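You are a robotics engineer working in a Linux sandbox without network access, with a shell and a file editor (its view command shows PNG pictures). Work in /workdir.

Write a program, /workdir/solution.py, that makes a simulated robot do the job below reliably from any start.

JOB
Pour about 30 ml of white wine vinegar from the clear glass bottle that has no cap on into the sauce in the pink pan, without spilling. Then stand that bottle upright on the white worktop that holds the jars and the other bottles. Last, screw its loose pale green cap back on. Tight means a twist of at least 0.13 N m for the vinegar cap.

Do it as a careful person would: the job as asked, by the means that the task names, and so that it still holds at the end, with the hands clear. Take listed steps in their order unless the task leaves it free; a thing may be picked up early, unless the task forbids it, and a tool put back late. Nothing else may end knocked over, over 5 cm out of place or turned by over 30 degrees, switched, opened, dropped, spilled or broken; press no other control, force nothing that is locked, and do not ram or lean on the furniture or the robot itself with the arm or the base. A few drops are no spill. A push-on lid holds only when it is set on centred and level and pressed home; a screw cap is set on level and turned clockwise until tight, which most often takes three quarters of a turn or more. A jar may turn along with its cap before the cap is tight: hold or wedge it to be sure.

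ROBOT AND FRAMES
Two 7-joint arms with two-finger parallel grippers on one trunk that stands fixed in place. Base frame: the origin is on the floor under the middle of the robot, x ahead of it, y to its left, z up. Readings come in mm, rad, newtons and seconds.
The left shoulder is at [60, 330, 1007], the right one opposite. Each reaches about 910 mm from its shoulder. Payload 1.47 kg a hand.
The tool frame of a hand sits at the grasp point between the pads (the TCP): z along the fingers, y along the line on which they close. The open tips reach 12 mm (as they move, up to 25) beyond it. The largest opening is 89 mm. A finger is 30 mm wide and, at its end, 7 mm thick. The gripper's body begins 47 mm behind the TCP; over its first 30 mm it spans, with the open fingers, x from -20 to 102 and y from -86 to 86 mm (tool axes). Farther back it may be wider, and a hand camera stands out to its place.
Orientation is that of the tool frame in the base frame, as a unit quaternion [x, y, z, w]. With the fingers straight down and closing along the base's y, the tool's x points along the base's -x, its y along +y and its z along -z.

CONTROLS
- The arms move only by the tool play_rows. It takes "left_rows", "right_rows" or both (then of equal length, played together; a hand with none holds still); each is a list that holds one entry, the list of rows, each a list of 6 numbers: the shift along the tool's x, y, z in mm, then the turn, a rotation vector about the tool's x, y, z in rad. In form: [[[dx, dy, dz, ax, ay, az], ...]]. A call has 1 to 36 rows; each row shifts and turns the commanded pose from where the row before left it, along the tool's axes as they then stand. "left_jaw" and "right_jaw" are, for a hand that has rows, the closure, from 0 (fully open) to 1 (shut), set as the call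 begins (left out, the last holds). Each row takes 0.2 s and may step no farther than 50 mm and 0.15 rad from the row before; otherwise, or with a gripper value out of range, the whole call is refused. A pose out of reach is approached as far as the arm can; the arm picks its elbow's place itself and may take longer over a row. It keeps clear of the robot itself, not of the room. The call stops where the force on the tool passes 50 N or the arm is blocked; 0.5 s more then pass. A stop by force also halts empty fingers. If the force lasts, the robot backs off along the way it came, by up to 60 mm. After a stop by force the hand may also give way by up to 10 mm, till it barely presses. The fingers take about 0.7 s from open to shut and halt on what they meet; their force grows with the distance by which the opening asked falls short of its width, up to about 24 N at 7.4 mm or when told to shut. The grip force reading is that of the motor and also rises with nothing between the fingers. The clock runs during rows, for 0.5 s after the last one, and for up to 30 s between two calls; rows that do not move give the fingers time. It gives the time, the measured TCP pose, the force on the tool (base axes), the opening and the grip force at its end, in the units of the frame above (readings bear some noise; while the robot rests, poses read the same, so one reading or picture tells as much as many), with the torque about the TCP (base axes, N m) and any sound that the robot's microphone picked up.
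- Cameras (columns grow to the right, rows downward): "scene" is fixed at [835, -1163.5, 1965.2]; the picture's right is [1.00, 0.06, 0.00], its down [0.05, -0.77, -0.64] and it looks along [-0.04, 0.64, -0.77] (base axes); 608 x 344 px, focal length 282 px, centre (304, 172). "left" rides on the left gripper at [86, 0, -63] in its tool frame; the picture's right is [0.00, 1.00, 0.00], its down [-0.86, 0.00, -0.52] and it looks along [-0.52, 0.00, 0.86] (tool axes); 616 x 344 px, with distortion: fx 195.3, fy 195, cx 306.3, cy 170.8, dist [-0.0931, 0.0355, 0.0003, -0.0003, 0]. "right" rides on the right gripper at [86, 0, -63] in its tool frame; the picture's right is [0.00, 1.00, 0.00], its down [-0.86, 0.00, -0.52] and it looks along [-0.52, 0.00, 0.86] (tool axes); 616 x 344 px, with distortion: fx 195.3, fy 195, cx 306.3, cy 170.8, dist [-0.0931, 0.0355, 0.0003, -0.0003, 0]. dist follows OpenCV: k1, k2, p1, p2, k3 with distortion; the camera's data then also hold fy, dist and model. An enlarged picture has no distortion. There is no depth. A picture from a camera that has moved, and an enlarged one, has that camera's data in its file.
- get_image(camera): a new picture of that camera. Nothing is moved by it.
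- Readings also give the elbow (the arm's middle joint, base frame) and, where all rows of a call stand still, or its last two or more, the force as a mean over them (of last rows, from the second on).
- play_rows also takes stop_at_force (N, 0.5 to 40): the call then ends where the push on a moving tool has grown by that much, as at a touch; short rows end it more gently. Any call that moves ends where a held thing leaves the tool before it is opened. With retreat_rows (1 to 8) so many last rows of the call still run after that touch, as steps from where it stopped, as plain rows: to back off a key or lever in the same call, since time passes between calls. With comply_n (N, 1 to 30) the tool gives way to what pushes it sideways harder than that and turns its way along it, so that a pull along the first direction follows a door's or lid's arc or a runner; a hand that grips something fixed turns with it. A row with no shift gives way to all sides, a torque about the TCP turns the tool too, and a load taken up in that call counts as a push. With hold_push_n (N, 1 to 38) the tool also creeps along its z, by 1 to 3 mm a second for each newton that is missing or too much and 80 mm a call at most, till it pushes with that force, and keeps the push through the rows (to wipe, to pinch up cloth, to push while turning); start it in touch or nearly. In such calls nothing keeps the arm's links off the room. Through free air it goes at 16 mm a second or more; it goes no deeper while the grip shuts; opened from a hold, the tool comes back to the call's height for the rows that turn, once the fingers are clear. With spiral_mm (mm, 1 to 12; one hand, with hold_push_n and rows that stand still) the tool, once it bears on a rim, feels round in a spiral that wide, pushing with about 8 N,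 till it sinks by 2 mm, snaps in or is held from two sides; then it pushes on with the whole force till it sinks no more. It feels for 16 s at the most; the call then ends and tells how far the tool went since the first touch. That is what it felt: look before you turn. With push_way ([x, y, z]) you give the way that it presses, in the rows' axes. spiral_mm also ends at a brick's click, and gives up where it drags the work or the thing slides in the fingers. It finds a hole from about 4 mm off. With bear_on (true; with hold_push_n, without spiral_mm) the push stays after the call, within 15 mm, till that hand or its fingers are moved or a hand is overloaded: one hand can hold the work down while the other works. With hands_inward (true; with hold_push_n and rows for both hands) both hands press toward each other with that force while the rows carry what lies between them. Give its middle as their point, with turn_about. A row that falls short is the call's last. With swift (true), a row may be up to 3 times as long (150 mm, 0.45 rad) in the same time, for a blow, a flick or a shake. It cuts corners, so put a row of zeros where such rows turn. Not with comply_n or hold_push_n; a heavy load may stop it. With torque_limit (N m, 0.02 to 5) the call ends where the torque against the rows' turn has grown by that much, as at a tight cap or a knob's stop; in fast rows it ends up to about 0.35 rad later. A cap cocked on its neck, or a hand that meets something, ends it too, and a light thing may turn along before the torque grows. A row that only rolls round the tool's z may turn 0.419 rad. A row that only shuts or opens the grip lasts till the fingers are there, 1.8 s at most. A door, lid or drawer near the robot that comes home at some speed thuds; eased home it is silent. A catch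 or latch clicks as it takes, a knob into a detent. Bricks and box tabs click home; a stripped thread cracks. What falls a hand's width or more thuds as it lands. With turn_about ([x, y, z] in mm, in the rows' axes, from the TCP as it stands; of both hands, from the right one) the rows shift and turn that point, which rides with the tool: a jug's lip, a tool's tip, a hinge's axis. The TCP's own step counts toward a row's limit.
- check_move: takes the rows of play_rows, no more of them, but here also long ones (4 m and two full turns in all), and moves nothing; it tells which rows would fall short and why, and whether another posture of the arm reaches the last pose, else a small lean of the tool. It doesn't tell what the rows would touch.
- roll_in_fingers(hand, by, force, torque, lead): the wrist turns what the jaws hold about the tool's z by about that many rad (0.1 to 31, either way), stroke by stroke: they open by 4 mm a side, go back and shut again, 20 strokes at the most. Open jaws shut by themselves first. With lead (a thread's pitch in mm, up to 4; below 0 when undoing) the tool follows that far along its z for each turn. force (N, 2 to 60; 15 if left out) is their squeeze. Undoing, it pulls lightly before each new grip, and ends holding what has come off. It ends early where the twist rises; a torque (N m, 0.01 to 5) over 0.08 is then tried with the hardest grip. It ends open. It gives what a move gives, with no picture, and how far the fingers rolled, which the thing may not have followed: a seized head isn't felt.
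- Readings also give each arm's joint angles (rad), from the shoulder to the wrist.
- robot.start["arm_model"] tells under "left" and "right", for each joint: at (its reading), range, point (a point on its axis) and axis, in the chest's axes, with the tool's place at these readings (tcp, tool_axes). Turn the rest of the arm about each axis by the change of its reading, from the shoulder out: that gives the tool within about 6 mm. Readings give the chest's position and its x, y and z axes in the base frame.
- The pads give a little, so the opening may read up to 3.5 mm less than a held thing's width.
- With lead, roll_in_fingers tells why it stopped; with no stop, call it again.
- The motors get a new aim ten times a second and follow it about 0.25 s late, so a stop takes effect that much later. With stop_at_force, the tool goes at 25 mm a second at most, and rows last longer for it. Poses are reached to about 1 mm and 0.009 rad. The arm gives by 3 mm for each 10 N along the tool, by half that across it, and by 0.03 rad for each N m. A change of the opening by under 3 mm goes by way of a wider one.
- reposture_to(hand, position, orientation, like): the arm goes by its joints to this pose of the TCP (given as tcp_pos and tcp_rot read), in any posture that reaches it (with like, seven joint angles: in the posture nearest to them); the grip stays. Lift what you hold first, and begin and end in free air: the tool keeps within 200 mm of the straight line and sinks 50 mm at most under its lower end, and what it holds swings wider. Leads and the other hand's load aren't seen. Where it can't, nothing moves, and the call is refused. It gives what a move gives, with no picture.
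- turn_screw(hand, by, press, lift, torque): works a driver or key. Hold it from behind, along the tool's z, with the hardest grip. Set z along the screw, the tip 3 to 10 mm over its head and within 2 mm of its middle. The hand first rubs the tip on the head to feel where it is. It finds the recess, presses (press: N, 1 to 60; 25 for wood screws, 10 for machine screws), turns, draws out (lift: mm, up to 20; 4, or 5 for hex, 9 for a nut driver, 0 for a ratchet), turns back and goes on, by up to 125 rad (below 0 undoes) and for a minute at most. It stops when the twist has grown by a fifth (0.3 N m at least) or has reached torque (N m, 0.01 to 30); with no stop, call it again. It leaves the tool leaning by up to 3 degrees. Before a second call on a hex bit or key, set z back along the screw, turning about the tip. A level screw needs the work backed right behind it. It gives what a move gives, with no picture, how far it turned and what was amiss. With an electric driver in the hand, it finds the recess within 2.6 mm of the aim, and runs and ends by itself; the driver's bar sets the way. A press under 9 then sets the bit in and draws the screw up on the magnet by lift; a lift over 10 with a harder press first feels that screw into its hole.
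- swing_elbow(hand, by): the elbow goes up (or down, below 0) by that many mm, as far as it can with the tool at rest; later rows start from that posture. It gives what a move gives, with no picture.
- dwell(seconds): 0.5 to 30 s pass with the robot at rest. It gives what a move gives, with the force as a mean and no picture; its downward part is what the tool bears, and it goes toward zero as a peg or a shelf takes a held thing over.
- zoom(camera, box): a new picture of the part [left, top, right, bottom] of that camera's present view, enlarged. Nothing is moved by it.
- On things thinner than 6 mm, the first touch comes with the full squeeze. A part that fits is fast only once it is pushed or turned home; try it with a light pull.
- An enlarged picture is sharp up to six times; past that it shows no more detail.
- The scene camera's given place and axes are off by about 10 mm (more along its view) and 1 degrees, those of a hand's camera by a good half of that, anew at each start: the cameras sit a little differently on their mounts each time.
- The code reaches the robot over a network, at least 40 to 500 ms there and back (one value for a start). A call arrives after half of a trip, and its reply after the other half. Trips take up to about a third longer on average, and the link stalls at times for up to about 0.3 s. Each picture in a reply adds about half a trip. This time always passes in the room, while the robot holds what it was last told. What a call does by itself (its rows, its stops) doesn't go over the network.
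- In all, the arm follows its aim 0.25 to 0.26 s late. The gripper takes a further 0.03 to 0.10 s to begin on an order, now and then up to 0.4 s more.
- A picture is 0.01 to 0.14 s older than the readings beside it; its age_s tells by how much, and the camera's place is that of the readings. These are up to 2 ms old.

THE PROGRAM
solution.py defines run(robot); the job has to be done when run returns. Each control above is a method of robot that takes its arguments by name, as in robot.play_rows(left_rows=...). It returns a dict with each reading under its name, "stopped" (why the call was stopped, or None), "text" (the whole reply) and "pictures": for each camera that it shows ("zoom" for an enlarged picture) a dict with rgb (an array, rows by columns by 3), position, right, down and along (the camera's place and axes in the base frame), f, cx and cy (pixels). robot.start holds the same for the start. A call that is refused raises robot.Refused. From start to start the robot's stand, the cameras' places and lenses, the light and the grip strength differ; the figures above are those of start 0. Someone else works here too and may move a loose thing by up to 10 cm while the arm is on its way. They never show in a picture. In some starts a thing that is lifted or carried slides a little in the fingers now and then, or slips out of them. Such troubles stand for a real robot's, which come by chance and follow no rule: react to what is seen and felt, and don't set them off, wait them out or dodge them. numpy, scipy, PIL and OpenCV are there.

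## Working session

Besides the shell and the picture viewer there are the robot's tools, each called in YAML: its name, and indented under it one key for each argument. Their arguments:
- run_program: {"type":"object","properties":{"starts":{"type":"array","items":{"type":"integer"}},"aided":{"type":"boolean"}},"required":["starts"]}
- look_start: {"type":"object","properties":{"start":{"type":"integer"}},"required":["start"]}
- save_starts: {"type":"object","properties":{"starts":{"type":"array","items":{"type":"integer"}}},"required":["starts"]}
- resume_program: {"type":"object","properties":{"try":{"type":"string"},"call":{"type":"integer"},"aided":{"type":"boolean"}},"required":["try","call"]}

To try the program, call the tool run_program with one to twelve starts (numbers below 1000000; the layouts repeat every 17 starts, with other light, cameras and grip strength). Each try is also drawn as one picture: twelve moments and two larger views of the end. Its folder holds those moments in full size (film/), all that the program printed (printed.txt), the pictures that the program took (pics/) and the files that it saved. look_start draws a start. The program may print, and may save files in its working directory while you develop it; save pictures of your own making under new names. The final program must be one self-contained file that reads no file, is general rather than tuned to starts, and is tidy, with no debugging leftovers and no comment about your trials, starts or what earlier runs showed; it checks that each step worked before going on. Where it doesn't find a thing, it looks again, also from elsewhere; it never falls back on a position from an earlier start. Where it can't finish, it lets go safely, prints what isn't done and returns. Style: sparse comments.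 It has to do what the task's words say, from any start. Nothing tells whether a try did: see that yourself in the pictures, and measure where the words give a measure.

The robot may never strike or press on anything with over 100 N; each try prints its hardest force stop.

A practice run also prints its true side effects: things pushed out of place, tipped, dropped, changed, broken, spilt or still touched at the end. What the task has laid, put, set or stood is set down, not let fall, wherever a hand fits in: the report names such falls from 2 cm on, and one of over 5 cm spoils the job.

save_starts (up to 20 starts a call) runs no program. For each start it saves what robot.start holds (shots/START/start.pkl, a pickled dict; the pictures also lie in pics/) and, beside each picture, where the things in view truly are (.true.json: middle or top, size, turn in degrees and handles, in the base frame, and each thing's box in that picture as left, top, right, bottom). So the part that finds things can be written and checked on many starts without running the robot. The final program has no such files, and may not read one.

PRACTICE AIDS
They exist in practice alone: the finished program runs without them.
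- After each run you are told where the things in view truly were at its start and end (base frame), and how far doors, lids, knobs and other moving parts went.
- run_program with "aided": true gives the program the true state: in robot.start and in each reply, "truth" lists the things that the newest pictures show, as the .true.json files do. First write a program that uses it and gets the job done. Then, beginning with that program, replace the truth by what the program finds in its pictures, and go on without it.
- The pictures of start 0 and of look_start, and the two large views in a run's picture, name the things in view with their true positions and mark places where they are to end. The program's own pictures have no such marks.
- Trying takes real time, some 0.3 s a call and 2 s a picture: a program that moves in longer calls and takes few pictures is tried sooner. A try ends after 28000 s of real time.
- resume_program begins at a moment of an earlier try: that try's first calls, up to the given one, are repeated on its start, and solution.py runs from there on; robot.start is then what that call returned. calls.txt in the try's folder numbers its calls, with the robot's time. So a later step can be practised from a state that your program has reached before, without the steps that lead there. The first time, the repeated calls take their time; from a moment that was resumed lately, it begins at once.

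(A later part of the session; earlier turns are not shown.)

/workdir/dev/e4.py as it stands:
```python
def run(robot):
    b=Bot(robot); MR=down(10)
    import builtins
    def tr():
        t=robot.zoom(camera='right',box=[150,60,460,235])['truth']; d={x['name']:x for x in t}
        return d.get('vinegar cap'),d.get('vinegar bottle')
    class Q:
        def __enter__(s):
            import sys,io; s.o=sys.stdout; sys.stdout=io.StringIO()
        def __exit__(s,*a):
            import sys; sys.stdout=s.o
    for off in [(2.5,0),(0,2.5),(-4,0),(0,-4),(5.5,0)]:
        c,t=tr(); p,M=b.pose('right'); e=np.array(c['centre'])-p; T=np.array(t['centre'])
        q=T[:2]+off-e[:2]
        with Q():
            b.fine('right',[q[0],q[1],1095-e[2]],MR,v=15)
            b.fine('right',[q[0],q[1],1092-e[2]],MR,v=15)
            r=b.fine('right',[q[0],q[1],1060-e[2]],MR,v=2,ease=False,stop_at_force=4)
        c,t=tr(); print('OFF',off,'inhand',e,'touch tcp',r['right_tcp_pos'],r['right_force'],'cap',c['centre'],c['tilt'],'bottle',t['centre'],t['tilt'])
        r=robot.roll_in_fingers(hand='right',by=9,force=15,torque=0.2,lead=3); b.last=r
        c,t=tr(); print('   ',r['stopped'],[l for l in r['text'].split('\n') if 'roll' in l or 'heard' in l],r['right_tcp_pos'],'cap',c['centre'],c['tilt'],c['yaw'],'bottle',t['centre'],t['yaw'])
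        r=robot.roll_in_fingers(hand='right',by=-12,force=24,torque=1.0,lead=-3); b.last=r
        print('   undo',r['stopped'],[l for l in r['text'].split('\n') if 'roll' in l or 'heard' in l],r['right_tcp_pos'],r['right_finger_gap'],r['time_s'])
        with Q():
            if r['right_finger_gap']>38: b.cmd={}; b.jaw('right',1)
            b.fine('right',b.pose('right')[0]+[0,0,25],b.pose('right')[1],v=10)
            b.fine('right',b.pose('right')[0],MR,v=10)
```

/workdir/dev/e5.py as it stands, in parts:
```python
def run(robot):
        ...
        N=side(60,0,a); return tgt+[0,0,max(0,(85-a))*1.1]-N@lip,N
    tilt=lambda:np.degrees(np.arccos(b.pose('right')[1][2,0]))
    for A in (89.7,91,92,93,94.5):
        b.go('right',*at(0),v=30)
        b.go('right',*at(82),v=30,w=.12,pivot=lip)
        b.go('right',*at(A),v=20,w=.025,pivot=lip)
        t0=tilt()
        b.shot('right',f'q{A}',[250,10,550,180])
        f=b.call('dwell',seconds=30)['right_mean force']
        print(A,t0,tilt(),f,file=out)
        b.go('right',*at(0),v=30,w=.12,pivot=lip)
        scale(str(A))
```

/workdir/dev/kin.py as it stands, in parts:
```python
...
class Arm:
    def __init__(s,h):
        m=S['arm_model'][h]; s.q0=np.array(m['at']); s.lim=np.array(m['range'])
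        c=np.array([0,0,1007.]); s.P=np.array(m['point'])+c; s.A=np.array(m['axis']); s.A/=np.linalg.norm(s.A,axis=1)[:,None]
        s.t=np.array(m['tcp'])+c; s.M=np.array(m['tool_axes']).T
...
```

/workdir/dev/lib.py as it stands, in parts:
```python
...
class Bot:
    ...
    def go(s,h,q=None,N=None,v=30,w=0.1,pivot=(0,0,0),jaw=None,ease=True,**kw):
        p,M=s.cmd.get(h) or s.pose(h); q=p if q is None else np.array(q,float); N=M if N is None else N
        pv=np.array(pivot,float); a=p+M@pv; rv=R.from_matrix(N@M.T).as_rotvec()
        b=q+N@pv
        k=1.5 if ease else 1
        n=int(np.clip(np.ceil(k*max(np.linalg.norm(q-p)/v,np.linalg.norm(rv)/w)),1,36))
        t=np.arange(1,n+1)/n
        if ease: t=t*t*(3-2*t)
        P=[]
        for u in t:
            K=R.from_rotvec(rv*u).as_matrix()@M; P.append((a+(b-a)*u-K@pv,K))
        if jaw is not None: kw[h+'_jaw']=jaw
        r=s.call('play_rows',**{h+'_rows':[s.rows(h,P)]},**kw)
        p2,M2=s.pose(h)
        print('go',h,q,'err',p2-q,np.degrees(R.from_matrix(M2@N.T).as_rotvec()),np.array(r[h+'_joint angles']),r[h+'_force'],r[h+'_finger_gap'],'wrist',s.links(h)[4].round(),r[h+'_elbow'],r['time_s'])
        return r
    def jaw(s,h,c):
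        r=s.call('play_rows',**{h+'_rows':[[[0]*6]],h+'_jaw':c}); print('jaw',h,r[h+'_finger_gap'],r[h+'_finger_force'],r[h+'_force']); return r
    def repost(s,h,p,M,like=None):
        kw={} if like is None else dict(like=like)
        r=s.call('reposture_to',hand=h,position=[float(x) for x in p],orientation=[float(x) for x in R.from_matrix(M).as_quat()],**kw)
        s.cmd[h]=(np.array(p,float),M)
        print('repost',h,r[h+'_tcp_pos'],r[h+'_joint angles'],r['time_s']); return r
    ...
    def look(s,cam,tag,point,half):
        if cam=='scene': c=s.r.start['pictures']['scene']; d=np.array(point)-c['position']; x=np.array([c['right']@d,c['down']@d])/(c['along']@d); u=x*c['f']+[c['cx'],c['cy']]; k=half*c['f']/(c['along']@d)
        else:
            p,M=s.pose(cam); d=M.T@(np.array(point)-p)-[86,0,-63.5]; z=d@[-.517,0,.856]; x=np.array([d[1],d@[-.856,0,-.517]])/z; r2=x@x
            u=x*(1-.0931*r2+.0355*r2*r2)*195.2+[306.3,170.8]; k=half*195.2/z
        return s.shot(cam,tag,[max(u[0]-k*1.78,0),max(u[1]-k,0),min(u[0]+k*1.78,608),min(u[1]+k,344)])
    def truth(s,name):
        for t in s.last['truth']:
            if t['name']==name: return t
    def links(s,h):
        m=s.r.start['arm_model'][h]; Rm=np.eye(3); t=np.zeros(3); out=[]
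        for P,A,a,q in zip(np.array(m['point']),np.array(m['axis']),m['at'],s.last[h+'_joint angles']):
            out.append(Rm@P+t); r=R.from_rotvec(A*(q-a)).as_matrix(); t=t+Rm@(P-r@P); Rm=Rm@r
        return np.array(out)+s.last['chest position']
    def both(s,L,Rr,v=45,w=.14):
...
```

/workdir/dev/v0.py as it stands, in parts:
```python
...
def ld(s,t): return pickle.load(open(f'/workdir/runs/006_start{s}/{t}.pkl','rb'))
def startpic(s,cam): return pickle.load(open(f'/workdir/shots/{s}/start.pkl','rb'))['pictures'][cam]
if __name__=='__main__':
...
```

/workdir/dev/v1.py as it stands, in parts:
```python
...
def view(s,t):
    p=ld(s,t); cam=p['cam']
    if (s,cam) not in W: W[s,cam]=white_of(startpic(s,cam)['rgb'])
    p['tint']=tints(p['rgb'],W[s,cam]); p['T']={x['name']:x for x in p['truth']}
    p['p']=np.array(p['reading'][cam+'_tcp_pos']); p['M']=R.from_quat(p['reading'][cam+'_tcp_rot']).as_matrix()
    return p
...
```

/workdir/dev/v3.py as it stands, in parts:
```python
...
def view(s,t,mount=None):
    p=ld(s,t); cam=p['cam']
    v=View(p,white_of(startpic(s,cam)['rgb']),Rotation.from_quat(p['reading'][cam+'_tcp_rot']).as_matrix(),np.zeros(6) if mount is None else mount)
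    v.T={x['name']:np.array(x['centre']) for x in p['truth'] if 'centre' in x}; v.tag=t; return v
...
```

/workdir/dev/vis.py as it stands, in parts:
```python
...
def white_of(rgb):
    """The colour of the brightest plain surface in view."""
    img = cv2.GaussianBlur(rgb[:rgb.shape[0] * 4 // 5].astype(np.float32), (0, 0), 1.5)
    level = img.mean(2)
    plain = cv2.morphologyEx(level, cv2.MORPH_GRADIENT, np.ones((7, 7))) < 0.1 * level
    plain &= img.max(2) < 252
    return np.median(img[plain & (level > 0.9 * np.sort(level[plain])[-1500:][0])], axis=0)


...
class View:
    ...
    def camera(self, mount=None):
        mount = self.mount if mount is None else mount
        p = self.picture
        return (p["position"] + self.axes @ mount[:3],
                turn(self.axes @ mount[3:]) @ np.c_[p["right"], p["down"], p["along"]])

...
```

```bash
cd /workdir/dev; cat > main.py <<'E'
"""Pour 30 ml of vinegar into the pan, stand the bottle on the worktop and screw its cap on.

The left hand handles the bottle, the right hand the cap. Lengths are in mm, in the base frame.
"""
import cv2
import numpy as np
from scipy.ndimage import distance_transform_edt, map_coordinates
from scipy.spatial.transform import Rotation

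UP = np.array([0.0, 0.0, 1.0])
UPRIGHT = np.eye(3)
WORKSPACE = np.array([[250, -750, 840], [1000, 750, 1060]])

DOSE_ML = 30.0
GRAMS_PER_ML = 1.01
ML_PER_DEGREE = 10.5        # what the bottle gives for each degree of tilt once it runs
LIKELY_ONSET = 89.9         # the tilt at which it begins to run when filled to its shoulder
WEIGHING_NOISE_G = 3.0      # of the wrist's mean force over 30 s
CAP_TORQUE = 0.25

BOTTLE_HEIGHT, BOTTLE_RADIUS, GRIP_HEIGHT = 166.0, 26.5, 68.0
CAP_SEAT = 156.0            # the loose cap's lower edge over the bottle's foot
CAP_DEPTH = 27.5            # the held cap's lower edge beyond the TCP
BOTTLE_GAP, CAP_GAP = (47, 56), (31, 39)

# Postures of the left arm for a level hand: elbow inward, wrist above the hand.
TAKING_POSTURE = [2.3, 0.52, -1.1, 2.3, -0.85, 1.55, 2.4]
PLACING_POSTURE = [1.84, 0.55, -1.13, 1.91, -1.67, 0.74, 2.39]


class Setback(Exception):
    """A step did not work; another attempt may."""


class Failure(Exception):
    """The job cannot be finished."""


# ---------------------------------------------------------------- geometry

def unit(vectors):
    return vectors / (np.linalg.norm(vectors, axis=-1, keepdims=True) + 1e-12)


def turn(vector):
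    return Rotation.from_rotvec(vector).as_matrix()


def level_axes(yaw, pitch=0.0, roll=0.0):
    """Tool axes with the fingers level along `yaw` (degrees) and the camera on top."""
    ahead = np.array([[0, 0, 1], [0, -1, 0], [1, 0, 0]])
    return Rotation.from_euler("ZYX", [yaw, pitch, roll], degrees=True).as_matrix() @ ahead


def down_axes(yaw, tilt=0.0):
    """Tool axes with the fingers down and the camera looking along `yaw`, raised by `tilt`."""
    return level_axes(yaw, 90 - tilt, 180)


def eased(count):
    part = np.arange(1, count + 1) / count
    return part * part * (3 - 2 * part)


# ---------------------------------------------------------------- pictures

def white_of(rgb):
    """The colour of the brightest plain surface in view."""
    img = cv2.GaussianBlur(rgb[:len(rgb) * 4 // 5].astype(np.float32), (0, 0), 1.5)
    level = img.mean(2)
    plain = cv2.morphologyEx(level, cv2.MORPH_GRADIENT, np.ones((7, 7))) < 0.1 * level
    plain &= img.max(2) < 252
    return np.median(img[plain & (level > 0.9 * np.sort(level[plain])[-1500:][0])], axis=0)


class Tint:
    """Ranges of warmth log(R/B), greenness log(G/sqrt(RB)) and brightness (white is 1).

    `edge` weighs R, G and B into a signal that falls at the border of a patch of this tint."""

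    def __init__(self, warm, green, level, edge=(0, 1, 0)):
        self.ranges, self.edge = (warm, green, level), np.array(edge, np.float32)


class View:
    """A white-balanced picture. `mount` is the camera's shift and turn from its given place, in its own axes."""

    def __init__(self, picture, white, mount):
        self.mount = mount
        self.position, self.focal = np.array(picture["position"]), picture["f"]
        self.axes = np.c_[picture["right"], picture["down"], picture["along"]]
        self.centre = np.array([picture["cx"], picture["cy"]])
        self.size = np.array(picture["rgb"].shape[1::-1])
        self.img = cv2.GaussianBlur(picture["rgb"].astype(np.float32), (0, 0), 1.2) / white
        red, green, blue = np.log(self.img + 0.05).transpose(2, 0, 1)
        self.channels = red - blue, green - (red + blue) / 2, self.img.mean(2)
        self.outlines = {}

    def camera(self, mount):
        return self.position + self.axes @ mount[:3], self.axes @ turn(mount[3:])

    def rays(self, pixels, mount=None):
        origin, axes = self.camera(self.mount if mount is None else mount)
        return origin, unit(np.c_[(pixels - self.centre) / self.focal, np.ones(len(pixels))] @ axes.T)

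    def project(self, points):
        origin, axes = self.camera(self.mount)
        local = (points - origin) @ axes
        return local[..., :2] / np.maximum(local[..., 2:], 1e-3) * self.focal + self.centre

    def mask(self, tint):
        within = [(values > low) & (values < high) for values, (low, high) in zip(self.channels, tint.ranges)]
        return cv2.morphologyEx(np.all(within, axis=0).astype(np.uint8), cv2.MORPH_OPEN, np.ones((3, 3)))

    def outline(self, tint):
        """The border of each patch of the tint, its points moved to where the tint falls off fastest."""
        if tint not in self.outlines:
            signal, steps, borders = self.img @ tint.edge, np.arange(-6, 6.01, 0.25), []
            for contour in cv2.findContours(self.mask(tint), cv2.RETR_EXTERNAL, cv2.CHAIN_APPROX_NONE)[0]:
                if len(contour) < 20:
                    continue
                points = contour[:, 0].astype(float)
                normals = unit(np.roll(points, -5, 0) - np.roll(points, 5, 0)) @ [[0, 1], [-1, 0]]
                lines = points[:, None] + steps[:, None] * normals[:, None]
                values = map_coordinates(signal, [lines[..., 1], lines[..., 0]], order=1, mode="nearest")
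                fall = values[:, :-8] - values[:, 8:]
                weight = np.clip(fall - 0.7 * fall.max(1, keepdims=True), 0, None) + 1e-9
                inside = ((points > 2) & (points < self.size - 3)).all(1)
                if inside.sum() >= 12:
                    borders.append((points + normals * (weight @ steps[4:-4] / weight.sum(1))[:, None])[inside])
            self.outlines[tint] = borders
        return self.outlines[tint]


class Solid:
    """A tinted solid of revolution, given by (radius, height) from the bottom up."""
    CELL, SPAN = 0.25, 70

    def __init__(self, profile, tint):
        radii, heights = np.array(profile, float).T
        self.tint, self.grain = tint, 0.4
        self.middle = UP * (heights[0] + heights[-1]) / 2
        self.radius = np.hypot(radii, heights - self.middle[2]).max()
        r, z = np.meshgrid(np.arange(0, self.SPAN, self.CELL),
                           np.arange(-self.SPAN, self.SPAN, self.CELL) + self.middle[2])
        corners = np.array([(0, heights[0]), *profile, (0, heights[-1])], float)
        field = np.inf
        for start, edge in zip(corners, np.diff(corners, axis=0)):
            part = np.clip(((r - start[0]) * edge[0] + (z - start[1]) * edge[1]) / (edge @ edge), 0, 1)
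            field = np.minimum(field, np.hypot(r - start[0] - part * edge[0], z - start[1] - part * edge[1]))
        self.field = np.where(r < np.interp(z, heights, radii, -1, -1), -field, field)

    def miss(self, origin, rays):
        """By how much each ray (in the solid's frame) misses it, and at what length it is nearest."""
        start = origin - self.middle
        lengths = -(start * rays).sum(1)[:, None] + np.linspace(-self.radius, self.radius, 100)
        x, y, z = np.moveaxis(start[..., None, :] + lengths[..., None] * rays[:, None], -1, 0)
        cells = [(z + self.SPAN) / self.CELL, np.hypot(x, y) / self.CELL]
        gaps = map_coordinates(self.field, cells, order=1, mode="nearest")
        return gaps.min(1), lengths[np.arange(len(rays)), gaps.argmin(1)]


class Rim:
    """The level, round opening of a vessel that is tinted inside."""

    def __init__(self, radius, tint):
        self.radius, self.tint, self.grain, self.middle = radius, tint, 2.0, np.zeros(3)

    def miss(self, origin, rays):
        lengths = origin[..., 2] / np.maximum(-rays[:, 2], 0.05)
        points = (origin + lengths[:, None] * rays)[:, :2]
        along = (unit(points) * rays[:, :2]).sum(1)
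        foreshortening = np.abs(rays[:, 2]) / np.hypot(along, rays[:, 2])
        return (np.linalg.norm(points, axis=1) - self.radius) * foreshortening, lengths


class Thing:
    """Solids on one axis. The last one is what a search looks for; `field` is the half height of a close look."""

    def __init__(self, name, solids, field, least_support):
        self.name, self.solids, self.field, self.least_support = name, solids, field, least_support
        self.middle = np.mean([solid.middle for solid in solids], axis=0)


GREENNESS, WARMTH = (-0.5, 1, -0.5), (1, 0, -1)
SLEEVE = Solid([(18.8, 119), (16.9, 124), (16.7, 148.5)], Tint((-0.08, 0.14), (0.052, 0.2), (0.15, 9), GREENNESS))
SPOUT = Solid([(13.8, 152.5), (13.8, 155), (9.7, 158.5), (9.7, 162), (10.2, 165), (9.5, 166)],
              Tint((0.14, 0.45), (0.012, 0.12), (0.15, 9), WARMTH))
BOTTLE = Thing("open vinegar bottle", [SLEEVE, SPOUT], 50, 0.3)
CAP = Thing("pale green cap", [Solid([(17.8, 0), (17.8, 15), (16.8, 16)],
                                     Tint((-0.03, 0.28), (0.065, 0.3), (0.06, 9), GREENNESS))], 42, 0.5)
PAN = Thing("pan", [Rim(138.0, Tint((-0.22, 0.02), (0.012, 0.09), (0.12, 0.8)))], 190, 0.3)
SAUCE = Tint((0.6, 9), (-0.6, 0.1), (0.02, 0.4))
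WORKTOP = Tint((-0.07, 0.07), (-0.035, 0.035), (0.5, 9))


class Fit:
    """Where a thing's foot has to be for its solids to touch the rays through their outlines."""

    def __init__(self, thing, foot, axes, mount, outlines):
        self.thing, self.foot, self.axes = thing, np.array(foot, float), axes
        self.mount, self.outlines, self.support = mount.copy(), outlines, 0.0

    @classmethod
    def in_view(cls, thing, view, foot, axes, height_known=False):
        outlines = []
        for solid in thing.solids:
            pixels = np.vstack([np.zeros((0, 2)), *view.outline(solid.tint)])
            origin, rays = view.rays(pixels)
            aside = np.linalg.norm(np.cross(foot + axes @ solid.middle - origin, rays), axis=1)
            pixels = pixels[aside < 1.15 * solid.radius + 10]
            if len(pixels) >= 12:
                outlines.append((view, solid, pixels))
        return cls(thing, foot, axes, view.mount, outlines).solve(10, height_known=height_known)

    @classmethod
    def joint(cls, fits):
        """One place, and the camera's mount, from the points that the single fits agree with."""
        last = fits[-1]
        outlines = [outline for fit in fits for outline in fit.outlines]
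        return cls(last.thing, last.foot, last.axes, last.mount, outlines).solve(50, calibrate=True)

    def solve(self, slack, calibrate=False, height_known=False):
        """Reweighted Gauss-Newton; the tolerance for stray points shrinks from `slack` grains to one."""
        spread = np.r_[200, 200, 1 if height_known else 200, np.repeat([10, 0.012], 3) * calibrate] + 1e-9
        state = np.r_[0, 0, 0, self.mount * calibrate]
        for grains in np.geomspace(slack, 0.5, 20).clip(1):
            normal, push = np.diag(spread ** -2.0), -state / spread ** 2
            for view, solid, pixels in self.outlines:
                gap, slope = self.linearise(view, solid, pixels[::1 + len(pixels) // 120])
                scale = grains * solid.grain
                weight = 0.1 / solid.grain ** 2 / (1 + (gap / scale / 1.5) ** 2) ** 2
                normal += slope.T * weight @ slope
                push -= slope.T @ (weight * gap)
            step = np.linalg.solve(normal, push)
            state += step
            self.foot += step[:3]
            self.mount += step[3:]
        self.keep_agreeing()
        return self

    def local_rays(self, view, pixels):
        origin, rays = view.rays(pixels, self.mount)
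        return (origin - self.foot) @ self.axes, rays @ self.axes

    def linearise(self, view, solid, pixels):
        origin, rays = self.local_rays(view, pixels)
        gap, length = solid.miss(origin, rays)
        across = unit(np.cross(rays, self.axes.T @ view.axes[:, 0]))
        outward = unit(sum(way * (solid.miss(origin + 0.2 * way, rays)[0] - gap)[:, None]
                           for way in (across, np.cross(rays, across))))
        to_camera = self.axes.T @ view.axes
        return gap, np.c_[-outward @ self.axes.T, outward @ to_camera,
                          np.cross(rays * length[:, None], outward) @ to_camera]

    def keep_agreeing(self):
        """Drops the stray points; the support is the share of the outline that the worst view bears out."""
        kept, lengths = [], {view: 0.0 for view, _, _ in self.outlines}
        for view, solid, pixels in self.outlines:
            gap, length = solid.miss(*self.local_rays(view, pixels))
            pixel = length / view.focal / (1 + (((pixels - view.centre) / view.focal) ** 2).sum(1)) ** 0.75
            near = np.abs(gap) < 1.5 * solid.grain + pixel
            lengths[view] += pixel[near].sum()
            if near.any():
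                kept.append((view, solid, pixels[near]))
        self.outlines = kept
        self.support = min(lengths.values(), default=0) / sum(5 * solid.radius for solid in self.thing.solids)

    @property
    def good(self):
        return self.support > self.thing.least_support


def guesses(thing, view):
    """A place for each patch of the thing's tint, from its direction and its apparent size."""
    solid, places = thing.solids[-1], []
    for border in sorted(view.outline(solid.tint), key=len, reverse=True):
        origin, rays = view.rays(border[::1 + len(border) // 80])
        apart = np.linalg.norm(rays[:, None] - rays, axis=2)
        first, second = np.unravel_index(apart.argmax(), apart.shape)
        place = origin + unit(rays[first] + rays[second]) * 1.9 * solid.radius / apart.max() - solid.middle
        if (np.abs(place - place.clip(*WORKSPACE)) < 60).all():
            places.append(place)
    return places[:8]


class Worktop:
    """A map of the bare worktop around the cap."""
    CELL = 4

    def __init__(self, views, cap):
        offsets = np.mgrid[-200:201:self.CELL, -200:201:self.CELL, 0:1].reshape(3, -1).T
        self.points = cap + offsets
        seen, taken = np.linalg.norm(offsets, axis=1) < 28, np.zeros(len(offsets), bool)
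        for view in views:
            pixels = view.project(self.points)
            origin, rays = view.rays(pixels)
            # The fingers fill the lower half of a picture, and the cap will be gone.
            visible = ((pixels > 0) & (pixels < view.size * [1, 0.52] - 1)).all(1)
            visible &= np.linalg.norm(np.cross(cap + CAP.middle - origin, rays), axis=1) > 27
            columns, rows = pixels[visible].round().astype(int).T
            taken[visible] |= view.mask(WORKTOP)[rows, columns] == 0
            seen |= visible
        side = round(len(offsets) ** 0.5)
        self.room = distance_transform_edt((seen & ~taken).reshape(side, side)).ravel() * self.CELL

    def spot(self, least_room, cost):
        """The roomiest place, less its cost."""
        score = np.where(self.room >= least_room, np.minimum(self.room, 56) - cost(self.points), -np.inf)
        return self.points[score.argmax()] if np.isfinite(score.max()) else None


# ---------------------------------------------------------------- a hand and its camera

class Hand:
    def __init__(self, robot, readings, name):
        self.robot, self.readings, self.name = robot, readings, name
        self.shoulder = np.add(readings["chest position"], readings["arm_model"][name]["point"][0])
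        self.lens = robot.start["pictures"][name]
        self.white, self.mount, self.calibrated = white_of(self.lens["rgb"]), np.zeros(6), False
        self.seat = self.to_tool(self.lens["position"])
        self.sight = self.axes.T @ np.c_[self.lens["right"], self.lens["down"], self.lens["along"]]

    @property
    def position(self):
        return np.array(self.readings[self.name + "_tcp_pos"], float)

    @property
    def axes(self):
        return Rotation.from_quat(self.readings[self.name + "_tcp_rot"]).as_matrix()

    @property
    def gap(self):
        return self.readings[self.name + "_finger_gap"]

    def holds(self, widths):
        return widths[0] < self.gap < widths[1] and self.readings[self.name + "_finger_force"] > 8

    def to_tool(self, point):
        return self.axes.T @ (point - self.position)

    def to_base(self, point):
        return self.position + self.axes @ point

    def bearing(self, point):
        return np.degrees(np.arctan2(point[1] - self.shoulder[1], point[0] - self.shoulder[0]))

    def reach(self, points):
        return np.linalg.norm((points - self.shoulder)[..., :2], axis=-1)

    def call(self, control, **arguments):
        reply = getattr(self.robot, control)(**arguments)
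        self.readings.update(reply)
        return reply

    def play(self, poses, **options):
        rows, (position, axes) = [], (self.position, self.axes)
        for next_position, next_axes in poses:
            rows.append([*map(float, axes.T @ (next_position - position)),
                         *map(float, Rotation.from_matrix(axes.T @ next_axes).as_rotvec())])
            position, axes = next_position, next_axes
        return self.call("play_rows", **{self.name + "_rows": [rows]}, **options)

    def follow(self, poses, **options):
        stopped = self.play(poses, **options)["stopped"]
        short = np.linalg.norm(self.position - poses[-1][0])
        if short > 15 or (stopped and short > 4):
            raise Setback(f"the {self.name} hand fell {short:.0f} mm short ({stopped or 'out of reach'})")

    def move(self, position, axes=None, step=40.0, exact=False):
        """A straight, eased move of at most `step` mm a row."""
        start, start_axes = self.position, self.axes
        axes = start_axes if axes is None else axes
        rotation = Rotation.from_matrix(axes @ start_axes.T).as_rotvec()
        count = 1.5 * max(np.linalg.norm(position - start) / step, np.linalg.norm(rotation) / 0.14)
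        self.follow([(start + part * (position - start), turn(part * rotation) @ start_axes)
                     for part in eased(min(int(count) + 1, 36))])
        if exact and np.linalg.norm(self.position - position) > 0.7:
            self.move(position, axes)

    def reposture(self, position, axes, like):
        reply = self.call("reposture_to", hand=self.name, position=position.tolist(), like=like,
                          orientation=Rotation.from_matrix(axes).as_quat().tolist())
        if np.linalg.norm(self.position - position) > 15:
            raise Setback(f"the {self.name} arm did not reach its posture ({reply['stopped']})")

    def touch_down(self, distance):
        """Sinks straight down; tells whether it met something."""
        count = min(int(distance / 2.5) + 1, 36)
        poses = [(self.position - UP * distance * (i + 1) / count, self.axes) for i in range(count)]
        return bool(self.play(poses, stop_at_force=4)["stopped"])

    def set_jaw(self, closure):
        self.play([(self.position, self.axes)], **{self.name + "_jaw": closure})

    def weigh(self):
        return -self.call("dwell", seconds=30)[self.name + "_mean force"][2] / 0.00981

    def view(self, point=None, field=None):
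        """The whole picture without distortion, or the part within `field` of a point."""
        size = np.array(self.lens["rgb"].shape[1::-1], float)
        centre, half = size / 2, size / 2
        if point is not None:
            local = self.sight.T @ (self.to_tool(point) - self.seat) - self.mount[:3]
            depth = max(local[2], 20)
            slope, (k1, k2) = local[:2] / depth, self.lens["dist"][:2]
            square = min(slope @ slope, 3)
            half = half * np.clip(field * self.lens["f"] / depth / half[1], 1 / 6, 1)
            centre = slope * (1 + k1 * square + k2 * square ** 2) * self.lens["f"] + [self.lens["cx"], self.lens["cy"]]
            centre = centre.clip(half, size - half)
        reply = self.robot.zoom(camera=self.name, box=[*map(float, centre - half), *map(float, centre + half)])
        return View(reply["pictures"]["zoom"], self.white, self.mount)

    def inspect(self, thing, foot, axes=UPRIGHT, height_known=False):
        """A close look at where the thing is expected."""
        view = self.view(foot + axes @ thing.middle, thing.field)
        places = [foot] + [place for place in guesses(thing, view) if np.linalg.norm(place - foot) < 2 * thing.field]
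        if height_known:
            places = [np.r_[place[:2], foot[2]] for place in places]
        fit = max((Fit.in_view(thing, view, place, axes, height_known) for place in places), key=lambda f: f.support)
        return fit if fit.good else None

    def scan(self, thing):
        """Looks for the thing anywhere in the picture."""
        view = self.view()
        rough = [Fit.in_view(thing, view, place, UPRIGHT) for place in guesses(thing, view)]
        for candidate in sorted(rough, key=lambda f: -f.support)[:3]:
            fit = candidate.support > thing.least_support / 2 and self.inspect(thing, candidate.foot)
            if fit and (fit.foot == fit.foot.clip(*WORKSPACE)).all():
                return fit
        return None

    def track(self, thing, foot):
        fit = self.inspect(thing, foot) or self.scan(thing)
        if not fit:
            raise Setback(f"the {thing.name} is no longer in view")
        return fit

    def find(self, thing, lookouts, from_here=True):
        fit = from_here and self.scan(thing)
        for position, axes in lookouts:
            if not fit:
                self.move(np.array(position, float), axes)
                fit = self.scan(thing)
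        if not fit:
            raise Failure(f"the {thing.name} was not found")
        return fit

    def survey(self, thing, foot, poses, after_each=lambda: None):
        """Sees the thing from several sides, which also tells how the camera sits on its mount."""
        fits = []
        for offset, axes in poses:
            self.move(foot + offset, axes)
            fits.append(self.track(thing, fits[-1].foot if fits else foot))
            after_each()
        joint = Fit.joint(fits)
        if joint.support < 0.6 * min(fit.support for fit in fits):
            raise Setback(f"the views of the {thing.name} disagree")
        self.mount[:], self.calibrated = joint.mount, True
        return joint.foot


# ---------------------------------------------------------------- the job

class Dose:
    """Estimates what has been poured from the tilts reached and the weights felt after them."""

    def __init__(self):
        self.onsets = np.arange(80, 102, 0.02)
        self.prior = np.exp(-0.5 * ((self.onsets - LIKELY_ONSET) / 0.25) ** 2) + 0.002
        self.tilts, self.weights = [], []

    def add(self, tilt, weight):
        self.tilts.append(max([tilt, *self.tilts]))
        self.weights.append(weight)

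    @property
    def onset(self):
        belief = self.prior
        if self.weights:
            full = self.weights + GRAMS_PER_ML * ML_PER_DEGREE * (self.tilts - self.onsets[:, None]).clip(0)
            misfit = full.var(axis=1) * len(self.weights) / WEIGHING_NOISE_G ** 2
            belief = belief * np.exp(-0.5 * (misfit - misfit.min()))
        return self.onsets[np.searchsorted(belief.cumsum(), belief.sum() / 2)]

    @property
    def poured(self):
        return ML_PER_DEGREE * max(max(self.tilts, default=0) - self.onset, 0)


class Job:
    LEFT_LOOKOUTS = [((470, 200, 1220), down_axes(20, 15)), ((400, 50, 1240), down_axes(0, 5)),
                     ((430, 380, 1240), down_axes(20, 10))]
    RIGHT_LOOKOUTS = [((500, -90, 1170), down_axes(-5, 10)), ((520, -330, 1170), down_axes(-20, 10)),
                      ((480, -20, 1190), down_axes(-60))]
    RIGHT_REST = np.array([430.0, -250, 1180]), down_axes(0)
    PAN_WATCH = np.array([490.0, -60, 1190]), turn([0.45, 0, 0]) @ down_axes(0)

    def __init__(self, robot):
        readings = dict(robot.start)
        self.robot = robot
        self.left, self.right = Hand(robot, readings, "left"), Hand(robot, readings, "right")
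        self.dose = Dose()
        self.bottle = self.pan = self.worktop = self.table = None
        self.poured = self.standing = self.capped = False

    def work(self):
        self.right.move(*self.RIGHT_REST)
        self.take_bottle()
        self.pour()
        self.take_cap()
        self.stand_bottle()
        self.screw_cap()
        self.withdraw()

    # -- the bottle

    def survey_stove(self):
        left = self.left
        foot = left.find(BOTTLE, self.LEFT_LOOKOUTS).foot
        yaw = left.bearing(foot) + 35
        poses = [down_axes(yaw), down_axes(yaw + 90, 30), down_axes(yaw + 180)]
        self.pan = left.find(PAN, self.LEFT_LOOKOUTS, from_here=False)
        self.bottle = left.survey(BOTTLE, foot, [(150 * UP - 85 * axes[:, 2], axes) for axes in poses])
        self.pan.mount = left.mount.copy()
        self.pan = self.pan.solve(10).foot

    def take_bottle(self):
        left = self.left
        self.survey_stove()
        axes = level_axes(left.bearing(self.bottle) + 68)
        grip = self.bottle + GRIP_HEIGHT * UP
        left.move(grip - 120 * axes[:, 2] + 190 * UP)
        left.reposture(grip - 110 * axes[:, 2] + 90 * UP, axes, TAKING_POSTURE)
        for _ in range(4):
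            if self.approach_bottle():
                break
        else:
            raise Setback("the bottle does not stay in its place")
        left.set_jaw(1)
        if not left.holds(BOTTLE_GAP):
            raise Setback("the fingers missed the bottle")
        self.foot_in_hand = left.to_tool(self.bottle)
        left.move(left.position + 125 * UP, step=25)
        self.check_bottle()

    def approach_bottle(self):
        """Goes in by stages with a look before each; backs off if the bottle has been moved."""
        left = self.left
        axes = level_axes(left.bearing(self.bottle) + 68)
        for distance in (95, 50, 0):
            before, self.bottle = self.bottle, left.track(BOTTLE, self.bottle).foot
            if np.linalg.norm(self.bottle - before) > 15:
                left.move(left.position - left.axes[:, 2] * max(120 - left.to_tool(self.bottle)[2], 0))
                return False
            left.move(self.bottle + GRIP_HEIGHT * UP - distance * axes[:, 2], axes, step=25, exact=not distance)
        return True

    def check_bottle(self):
        """Makes sure that the bottle is still held, and sees how far it has slid."""
        left = self.left
        axes = left.axes[:, [1, 2, 0]]
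        fit = left.holds(BOTTLE_GAP) and left.inspect(BOTTLE, left.to_base(self.foot_in_hand), axes)
        if not fit:
            raise Setback("the bottle has slipped")
        self.foot_in_hand = left.to_tool(fit.foot) * [1, 0, 1]

    # -- pouring

    def pouring_pose(self, tilt):
        """The mouth is over the pan, short of its middle by the stream's throw, and the foot well above the rim."""
        yaw = self.left.bearing(self.pan) + 42
        axes = level_axes(yaw, 0, tilt)
        slant = np.radians(min(tilt, 90))
        height = 58 + BOTTLE_HEIGHT * np.cos(slant) + BOTTLE_RADIUS * np.sin(slant)
        mouth = self.pan + height * UP + 30 * level_axes(yaw, 0, -90)[:, 0]
        return mouth - axes @ (self.foot_in_hand + [BOTTLE_HEIGHT, 0, 0]), axes

    @property
    def tilt(self):
        return np.degrees(np.arccos(self.left.axes[2, 0].clip(-1, 1)))

    def tilt_to(self, goal, degrees_a_row):
        start = self.tilt
        count = min(int(1.5 * abs(goal - start) / degrees_a_row) + 2, 36)
        self.left.follow([self.pouring_pose(start + part * (goal - start)) for part in eased(count)])

    def check_pan(self):
        right = self.right
        fit = right.inspect(PAN, self.pan, height_known=True) or right.scan(PAN)
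        if not fit:
            raise Setback("the pan is not in view")
        return fit.foot

    def pour(self):
        left, dose = self.left, self.dose
        left.move(*self.pouring_pose(0), step=30)
        self.right.move(*self.PAN_WATCH)
        pan = self.check_pan()
        if np.linalg.norm((pan - self.pan)[:2]) > 22:
            self.pan[:2] = pan[:2]
            left.move(*self.pouring_pose(0), step=30)
        self.check_bottle()
        self.tilt_to(78, 6)
        self.check_bottle()
        for _ in range(2):
            dose.add(self.tilt, left.weigh())
        for amount in [0.6 * DOSE_ML] + [DOSE_ML] * 5:
            goal = min(dose.onset + amount / ML_PER_DEGREE, max(self.tilt, LIKELY_ONSET) + 3)
            self.tilt_to(goal - 0.25, 1.2)
            for _ in range(3):
                if self.tilt < goal - 0.15:
                    self.tilt_to(goal, 1.2)
            dose.add(self.tilt, left.weigh())
            if dose.poured > DOSE_ML - 2.5:
                self.poured = True
                break
        self.tilt_to(0, 6)
        print(f"poured about {dose.poured:.0f} ml")
        if not self.poured:
            raise Failure("the bottle gives too little")

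    # -- the cap

    def take_cap(self):
        right = self.right
        foot = right.find(CAP, self.RIGHT_LOOKOUTS).foot
        yaw = right.bearing(foot) - 28
        axes = down_axes(yaw)
        aslant = down_axes(yaw - 85, 25)
        views = []
        foot = right.survey(CAP, foot, [(150 * UP, down_axes(yaw - 170)), (20 * UP - 120 * aslant[:, 2], aslant),
                                        (150 * UP, axes), (75 * UP, axes)], lambda: views.append(right.view()))
        self.worktop = Worktop(views[:3], foot)
        right.set_jaw(0.42)
        right.move(foot + 48 * UP, axes, step=20)
        before, foot = foot, right.track(CAP, foot).foot
        if np.linalg.norm(foot - before) > 8:
            raise Setback("the cap has been moved")
        right.move(np.r_[foot[:2], before[2] + 33], axes, step=10, exact=True)
        if not right.touch_down(22) or abs(right.position[2] - before[2] - 22) > 7:
            raise Setback("the fingers did not come down beside the cap")
        right.move(right.position + 5 * UP)
        right.set_jaw(1)
        if not right.holds(CAP_GAP):
            raise Setback("the fingers missed the cap")
        self.table = right.position[2] - CAP_DEPTH
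        self.cap_in_hand = np.array([0, 0, CAP_DEPTH])
        right.move(right.position + 190 * UP, step=30)
        self.check_cap()

    def check_cap(self):
        right = self.right
        fit = right.holds(CAP_GAP) and right.inspect(CAP, right.to_base(self.cap_in_hand), right.axes * [1, -1, -1])
        if not fit:
            raise Setback("the cap has slipped")
        self.cap_in_hand = right.to_tool(fit.foot) * [1, 0, 1]

    # -- standing the bottle and closing it

    def capping_axes(self, spot):
        return down_axes(self.right.bearing(spot) - 115)

    def stand_bottle(self):
        left, right = self.left, self.right
        spot = self.worktop.spot(40, lambda points: (right.reach(points) - 570).clip(0)
                                 + 0.5 * (left.reach(points) - 700).clip(0) + 0.02 * right.reach(points))
        if spot is None:
            raise Failure("there is no room on the worktop")
        spot = np.r_[spot[:2], self.table]
        right.move(spot + [-10, -190, 215], self.capping_axes(spot), step=35)
        self.check_cap()
        axes = level_axes(5)
        above = spot - axes @ self.foot_in_hand + 130 * UP
        left.move(above + [-40, 130, 10], level_axes(15), step=30)
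        left.reposture(above, axes, PLACING_POSTURE)
        self.check_bottle()
        left.move(spot - axes @ self.foot_in_hand + 25 * UP, axes, step=20, exact=True)
        self.check_bottle()
        if not left.touch_down(40) or abs(left.to_base(self.foot_in_hand)[2] - self.table) > 8:
            raise Setback("the bottle did not come down on the worktop")
        left.set_jaw(0.25)
        self.bottle = left.track(BOTTLE, left.to_base(self.foot_in_hand)).foot
        self.bottle[2] = self.table
        self.foot_in_hand = np.array([-GRIP_HEIGHT, 0, 0])
        left.move(left.to_base((left.to_tool(self.bottle) - self.foot_in_hand) * [1, 0, 1]), axes, step=10, exact=True)
        left.set_jaw(1)
        self.check_bottle()
        self.standing = True

    def screw_cap(self):
        right = self.right
        axes = self.capping_axes(self.bottle)
        hover = (BOTTLE_HEIGHT + CAP_DEPTH + 16) * UP
        right.move(self.bottle + hover - 35 * axes[:, 0], axes, step=30)
        self.check_cap()
        fit = right.inspect(BOTTLE, self.bottle)
        if not fit:
            raise Setback("the bottle's neck is not in view")
        neck = np.r_[fit.foot[:2], self.table]
        right.move(neck + hover, axes, step=15)
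        self.check_cap()
        right.move(neck + (BOTTLE_HEIGHT + 5) * UP - axes @ self.cap_in_hand, axes, step=10, exact=True)
        if not right.touch_down(24) or right.to_base(self.cap_in_hand)[2] - self.table > CAP_SEAT + 5:
            raise Setback("the cap did not go over the spout")
        right.set_jaw(0.5)
        right.move(neck + (CAP_SEAT + CAP_DEPTH) * UP, axes, exact=True)
        for _ in range(3):
            stopped = right.call("roll_in_fingers", hand="right", by=12, force=15, torque=CAP_TORQUE, lead=3)["stopped"]
            if stopped:
                break
        if "torque" not in (stopped or ""):
            raise Setback(f"the cap did not come tight ({stopped})")
        self.capped = True

    def withdraw(self):
        left, right = self.left, self.right
        right.set_jaw(0.3)
        right.move(right.position + 35 * UP, step=15)
        right.move(*self.RIGHT_REST)
        left.set_jaw(0)
        left.move(left.position - 80 * left.axes[:, 2] + 15 * UP, step=20)
        left.view(self.bottle + 145 * UP, 45)


def run(robot):
    Job(robot).work()
E
cat > wrap.py <<'E'


# ======== dev wrapper
import pickle, io, sys, traceback
np.set_printoptions(precision=1, suppress=True, linewidth=200)
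class Spy:
    def __init__(s, robot):
        s.r=robot; s.start=robot.start; s.Refused=robot.Refused; s.n=0; s.k=0; s.last=robot.start; s.truth={}; s.log=open('log.txt','w'); s.pics=[]
    def say(s,*a): print(*a,file=s.log,flush=True)
    def __getattr__(s,name):
        def f(**kw):
            s.k+=1
            r=getattr(s.r,name)(**kw)
            if 'left_tcp_pos' in r: s.last=r
            for t in r.get('truth') or []:
                if 'centre' in t: s.truth[t['name']]=t
            where='>'.join(fr.name for fr in traceback.extract_stack()[:-1] if fr.name not in ('run','work','call','play','follow','<module>','<lambda>','wrapped','main') and 'solution' in fr.filename)
            if name=='zoom':
                s.n+=1; pic=dict(r['pictures']['zoom']); pic['reading']={k:v for k,v in s.last.items() if k not in('pictures','text','truth','arm_model')}; pic['truth']=r.get('truth'); pic['cam']=kw['camera']; pic['where']=where
                h=getattr(s.job,kw['camera']); pic['white']=h.white; pic['mount']=h.mount.copy()
                pickle.dump(pic,open(f'p{s.n:02d}.pkl','wb')); s.say(s.k,'pic',s.n,where)
            else:
                h=kw.get('hand') or ('right' if 'right_rows' in kw else 'left')
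                extra=[l for l in r['text'].split('\n') if not l.startswith(('left_','right_','time_s','chest','left joints','right joints','hardest','stops so'))]
                s.say(s.k,r['time_s'],where,h[0],np.array(r[h+'_tcp_pos']),'tilt %.2f'%s.job.tilt if 'pour' in where else '',r[h+'_finger_gap'],np.round(r[h+'_joint angles'],1),r.get(h+'_mean force','') if name=='dwell' else '',extra or '')
            return r
        return f
def run(robot):
    spy=Spy(robot); job=spy.job=Job(spy)
    ins=Hand.inspect; sur=Hand.survey
    def true(thing):
        t=spy.truth.get({'open vinegar bottle':'vinegar bottle','pale green cap':'vinegar cap','pan':'saute pan'}[thing.name])
        if t: return np.array(t['centre']),t['tilt']
        return None,None
    def err(thing,foot,axes=UPRIGHT):
        c,tl=true(thing)
        if c is None: return ''
        return f"err {foot+axes@({BOTTLE:83*UP,CAP:8*UP,PAN:np.array([-68,73,-36])}[thing])-c} tilt {tl}"
    def wrapped(self,thing,foot,axes=UPRIGHT,*a,**k):
        f=ins(self,thing,foot,axes,*a,**k)
        spy.say('     ',thing.name,'NONE' if not f else f'{f.foot} sup {f.support:.2f} tool {self.to_tool(f.foot)} {err(thing,f.foot,f.axes)}'); return f
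    Hand.inspect=wrapped
    def wrapped(self,thing,*a,**k):
        f=sur(self,thing,*a,**k); spy.say('   SURVEY',f,err(thing,f),self.mount*[1,1,1,1e3,1e3,1e3]); return f
    Hand.survey=wrapped
    try: job.work()
    except Exception:
        spy.say(traceback.format_exc()); print(traceback.format_exc()[-300:])
    spy.say('dose',job.dose.tilts,np.array(job.dose.weights))
    Hand.inspect=ins; Hand.survey=sur
E
cat > t1.py <<'E'
import pickle,json,time
from main import *
np.set_printoptions(precision=1, suppress=True, linewidth=200)
from v0 import ld,startpic
print(level_axes(30,10,20)-__import__('kin').side(30,10,20))
for s,t in [(1,'v0left'),(1,'v2left'),(2,'v2left'),(6,'v0left'),(6,'v2left'),(1,'v1right'),(2,'v1right'),(6,'v2right'),(1,'c6'),(1,'c0'),(6,'c0'),(1,'l1'),(6,'l4')]:
    p=ld(s,t); v=View(p,white_of(startpic(s,p['cam'])['rgb']),np.zeros(6)); T={x['name']:np.array(x['centre']) for x in p['truth'] if 'centre' in x}
    for th,n,o in((BOTTLE,'vinegar bottle',83*UP),(CAP,'vinegar cap',8*UP),(PAN,'saute pan',np.array([-68,73,-36]))):
        t0=time.time(); F=sorted([Fit.in_view(th,v,g,UPRIGHT) for g in guesses(th,v)],key=lambda f:-f.support)
        print(s,t,n,n in T,len(F),[(round(f.support,2),(f.foot+o-T.get(n,0)).round().tolist()) for f in F[:3]],round(time.time()-t0,1))
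E
python3 t1.py | sed 's/np.float64//g'
```

```text
[[ 0.  0.  0.]
 [-0. -0.  0.]
 [ 0.  0.  0.]]
1 v0left vinegar bottle True 2 [((0.66), [-6.0, 5.0, -5.0]), ((0.28), [147.0, -125.0, -43.0])] 0.3
1 v0left vinegar cap True 2 [((0.48), [-149.0, 234.0, 133.0]), ((0.37), [98.0, 2.0, 22.0])] 0.2
1 v0left saute pan True 1 [((0.39), [6.0, -15.0, -38.0])] 0.0
1 v2left vinegar bottle True 8 [((0.58), [-1.0, -2.0, -10.0]), ((0.25), [138.0, -158.0, -12.0]), ((0.21), [235.0, -213.0, 45.0])] 1.2
1 v2left vinegar cap True 4 [((1.11), [14.0, -16.0, -41.0]), ((0.43), [92.0, -0.0, 37.0]), ((0.26), [-140.0, 219.0, 116.0])] 0.3
1 v2left saute pan True 1 [((0.87), [-7.0, -3.0, -16.0])] 0.0
2 v2left vinegar bottle True 7 [((0.63), [-6.0, -0.0, 9.0]), ((0.23), [93.0, -121.0, 18.0]), ((0.18), [85.0, -92.0, 74.0])] 1.0
2 v2left vinegar cap True 3 [((1.08), [17.0, -24.0, -31.0]), ((0.51), [62.0, 20.0, 70.0]), ((0.4), [-147.0, 222.0, 139.0])] 0.2
2 v2left saute pan True 1 [((0.73), [-11.0, -1.0, -1.0])] 0.1
6 v0left vinegar bottle True 6 [((0.75), [-14.0, 12.0, 21.0]), ((0.27), [80.0, -73.0, 17.0]), ((0.21), [-52.0, 47.0, 20.0])] 0.7
6 v0left vinegar cap True 3 [((1.16), [32.0, -44.0, -41.0]), ((0.7), [-150.0, 232.0, 139.0]), ((0.48), [81.0, 20.0, 52.0])] 0.2
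6 v0left saute pan True 1 [((0.51), [-14.0, 9.0, 9.0])] 0.0
6 v2left vinegar bottle True 8 [((0.66), [-13.0, -4.0, 17.0]), ((0.27), [-149.0, 117.0, 23.0]), ((0.25), [151.0, -176.0, 78.0])] 1.5
6 v2left vinegar cap True 4 [((1.11), [9.0, -20.0, -20.0]), ((0.42), [-154.0, 216.0, 147.0]), ((0.39), [398.0, -138.0, 114.0])] 0.3
6 v2left saute pan True 1 [((0.78), [-18.0, -1.0, 6.0])] 0.0
1 v1right vinegar bottle True 6 [((0.29), [168.0, -195.0, -22.0]), ((0.25), [292.0, -271.0, 25.0]), ((0.14), [214.0, -301.0, -94.0])] 0.4
1 v1right vinegar cap True 2 [((1.13), [8.0, -17.0, -30.0]), ((0.36), [142.0, -36.0, -17.0])] 0.1
1 v1right saute pan True 1 [((0.58), [43.0, 55.0, -144.0])] 0.0
2 v1right vinegar bottle True 6 [((0.31), [-2.0, -8.0, 11.0]), ((0.25), [327.0, -491.0, -48.0]), ((0.23), [133.0, -166.0, -4.0])] 0.5
2 v1right vinegar cap True 3 [((1.06), [26.0, -35.0, -46.0]), ((0.48), [80.0, 1.0, 63.0]), ((0.34), [-140.0, 213.0, 136.0])] 0.2
2 v1right saute pan True 2 [((0.92), [84.0, 43.0, -164.0]), ((0.25), [249.0, -639.0, -76.0])] 0.1
6 v2right vinegar bottle True 4 [((0.22), [192.0, -291.0, 33.0]), ((0.13), [30.0, -193.0, 57.0]), ((0.0), [62.0, -294.0, 159.0])] 0.3
6 v2right vinegar cap True 2 [((1.09), [3.0, -4.0, -19.0]), ((0.0), [-105.0, -66.0, 318.0])] 0.2
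6 v2right saute pan True 0 [] 0.0
1 c6 vinegar bottle True 8 [((0.47), [0.0, -5.0, 2.0]), ((0.33), [109.0, -31.0, -10.0]), ((0.32), [479.0, -43.0, -152.0])] 1.3
1 c6 vinegar cap True 4 [((0.95), [3.0, -4.0, 4.0]), ((0.76), [23.0, 14.0, -78.0]), ((0.4), [242.0, -537.0, -213.0])] 0.6
1 c6 saute pan True 1 [((0.73), [-5.0, -5.0, -0.0])] 0.0
1 c0 vinegar bottle True 6 [((0.26), [-123.0, -448.0, -91.0]), ((0.24), [-0.0, -545.0, -59.0]), ((0.21), [-122.0, -484.0, -40.0])] 0.8
1 c0 vinegar cap True 4 [((1.02), [7.0, 3.0, -9.0]), ((0.51), [351.0, -667.0, -120.0]), ((0.44), [112.0, -39.0, 27.0])] 0.3
1 c0 saute pan True 2 [((0.57), [-7.0, -7.0, -1.0]), ((0.28), [29.0, -643.0, 50.0])] 0.1
6 c0 vinegar bottle True 8 [((0.3), [-24.0, -717.0, -107.0]), ((0.29), [-62.0, -696.0, -89.0]), ((0.24), [-156.0, -448.0, -87.0])] 1.0
6 c0 vinegar cap True 2 [((1.01), [11.0, -1.0, -15.0]), ((0.49), [300.0, -39.0, 127.0])] 0.1
6 c0 saute pan True 2 [((0.55), [-2.0, -7.0, -12.0]), ((0.16), [351.0, -619.0, -156.0])] 0.0
1 l1 vinegar bottle True 6 [((0.94), [5.0, 4.0, -0.0]), ((0.23), [53.0, -165.0, -59.0]), ((0.21), [75.0, 124.0, 54.0])] 0.9
1 l1 vinegar cap True 4 [((0.92), [12.0, 9.0, -1.0]), ((0.49), [-186.0, 185.0, 140.0]), ((0.46), [-81.0, 642.0, 87.0])] 0.4
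1 l1 saute pan True 1 [((0.16), [-248.0, -44.0, 72.0])] 0.0
6 l4 vinegar bottle True 8 [((0.46), [-14.0, -10.0, 13.0]), ((0.28), [18.0, 204.0, -75.0]), ((0.23), [-127.0, 131.0, -134.0])] 1.3
6 l4 vinegar cap True 1 [((0.62), [54.0, 983.0, 88.0])] 0.1
6 l4 saute pan True 2 [((0.47), [-18.0, -8.0, 15.0]), ((-0.0), [-210.0, -3.0, 196.0])] 0.1
```

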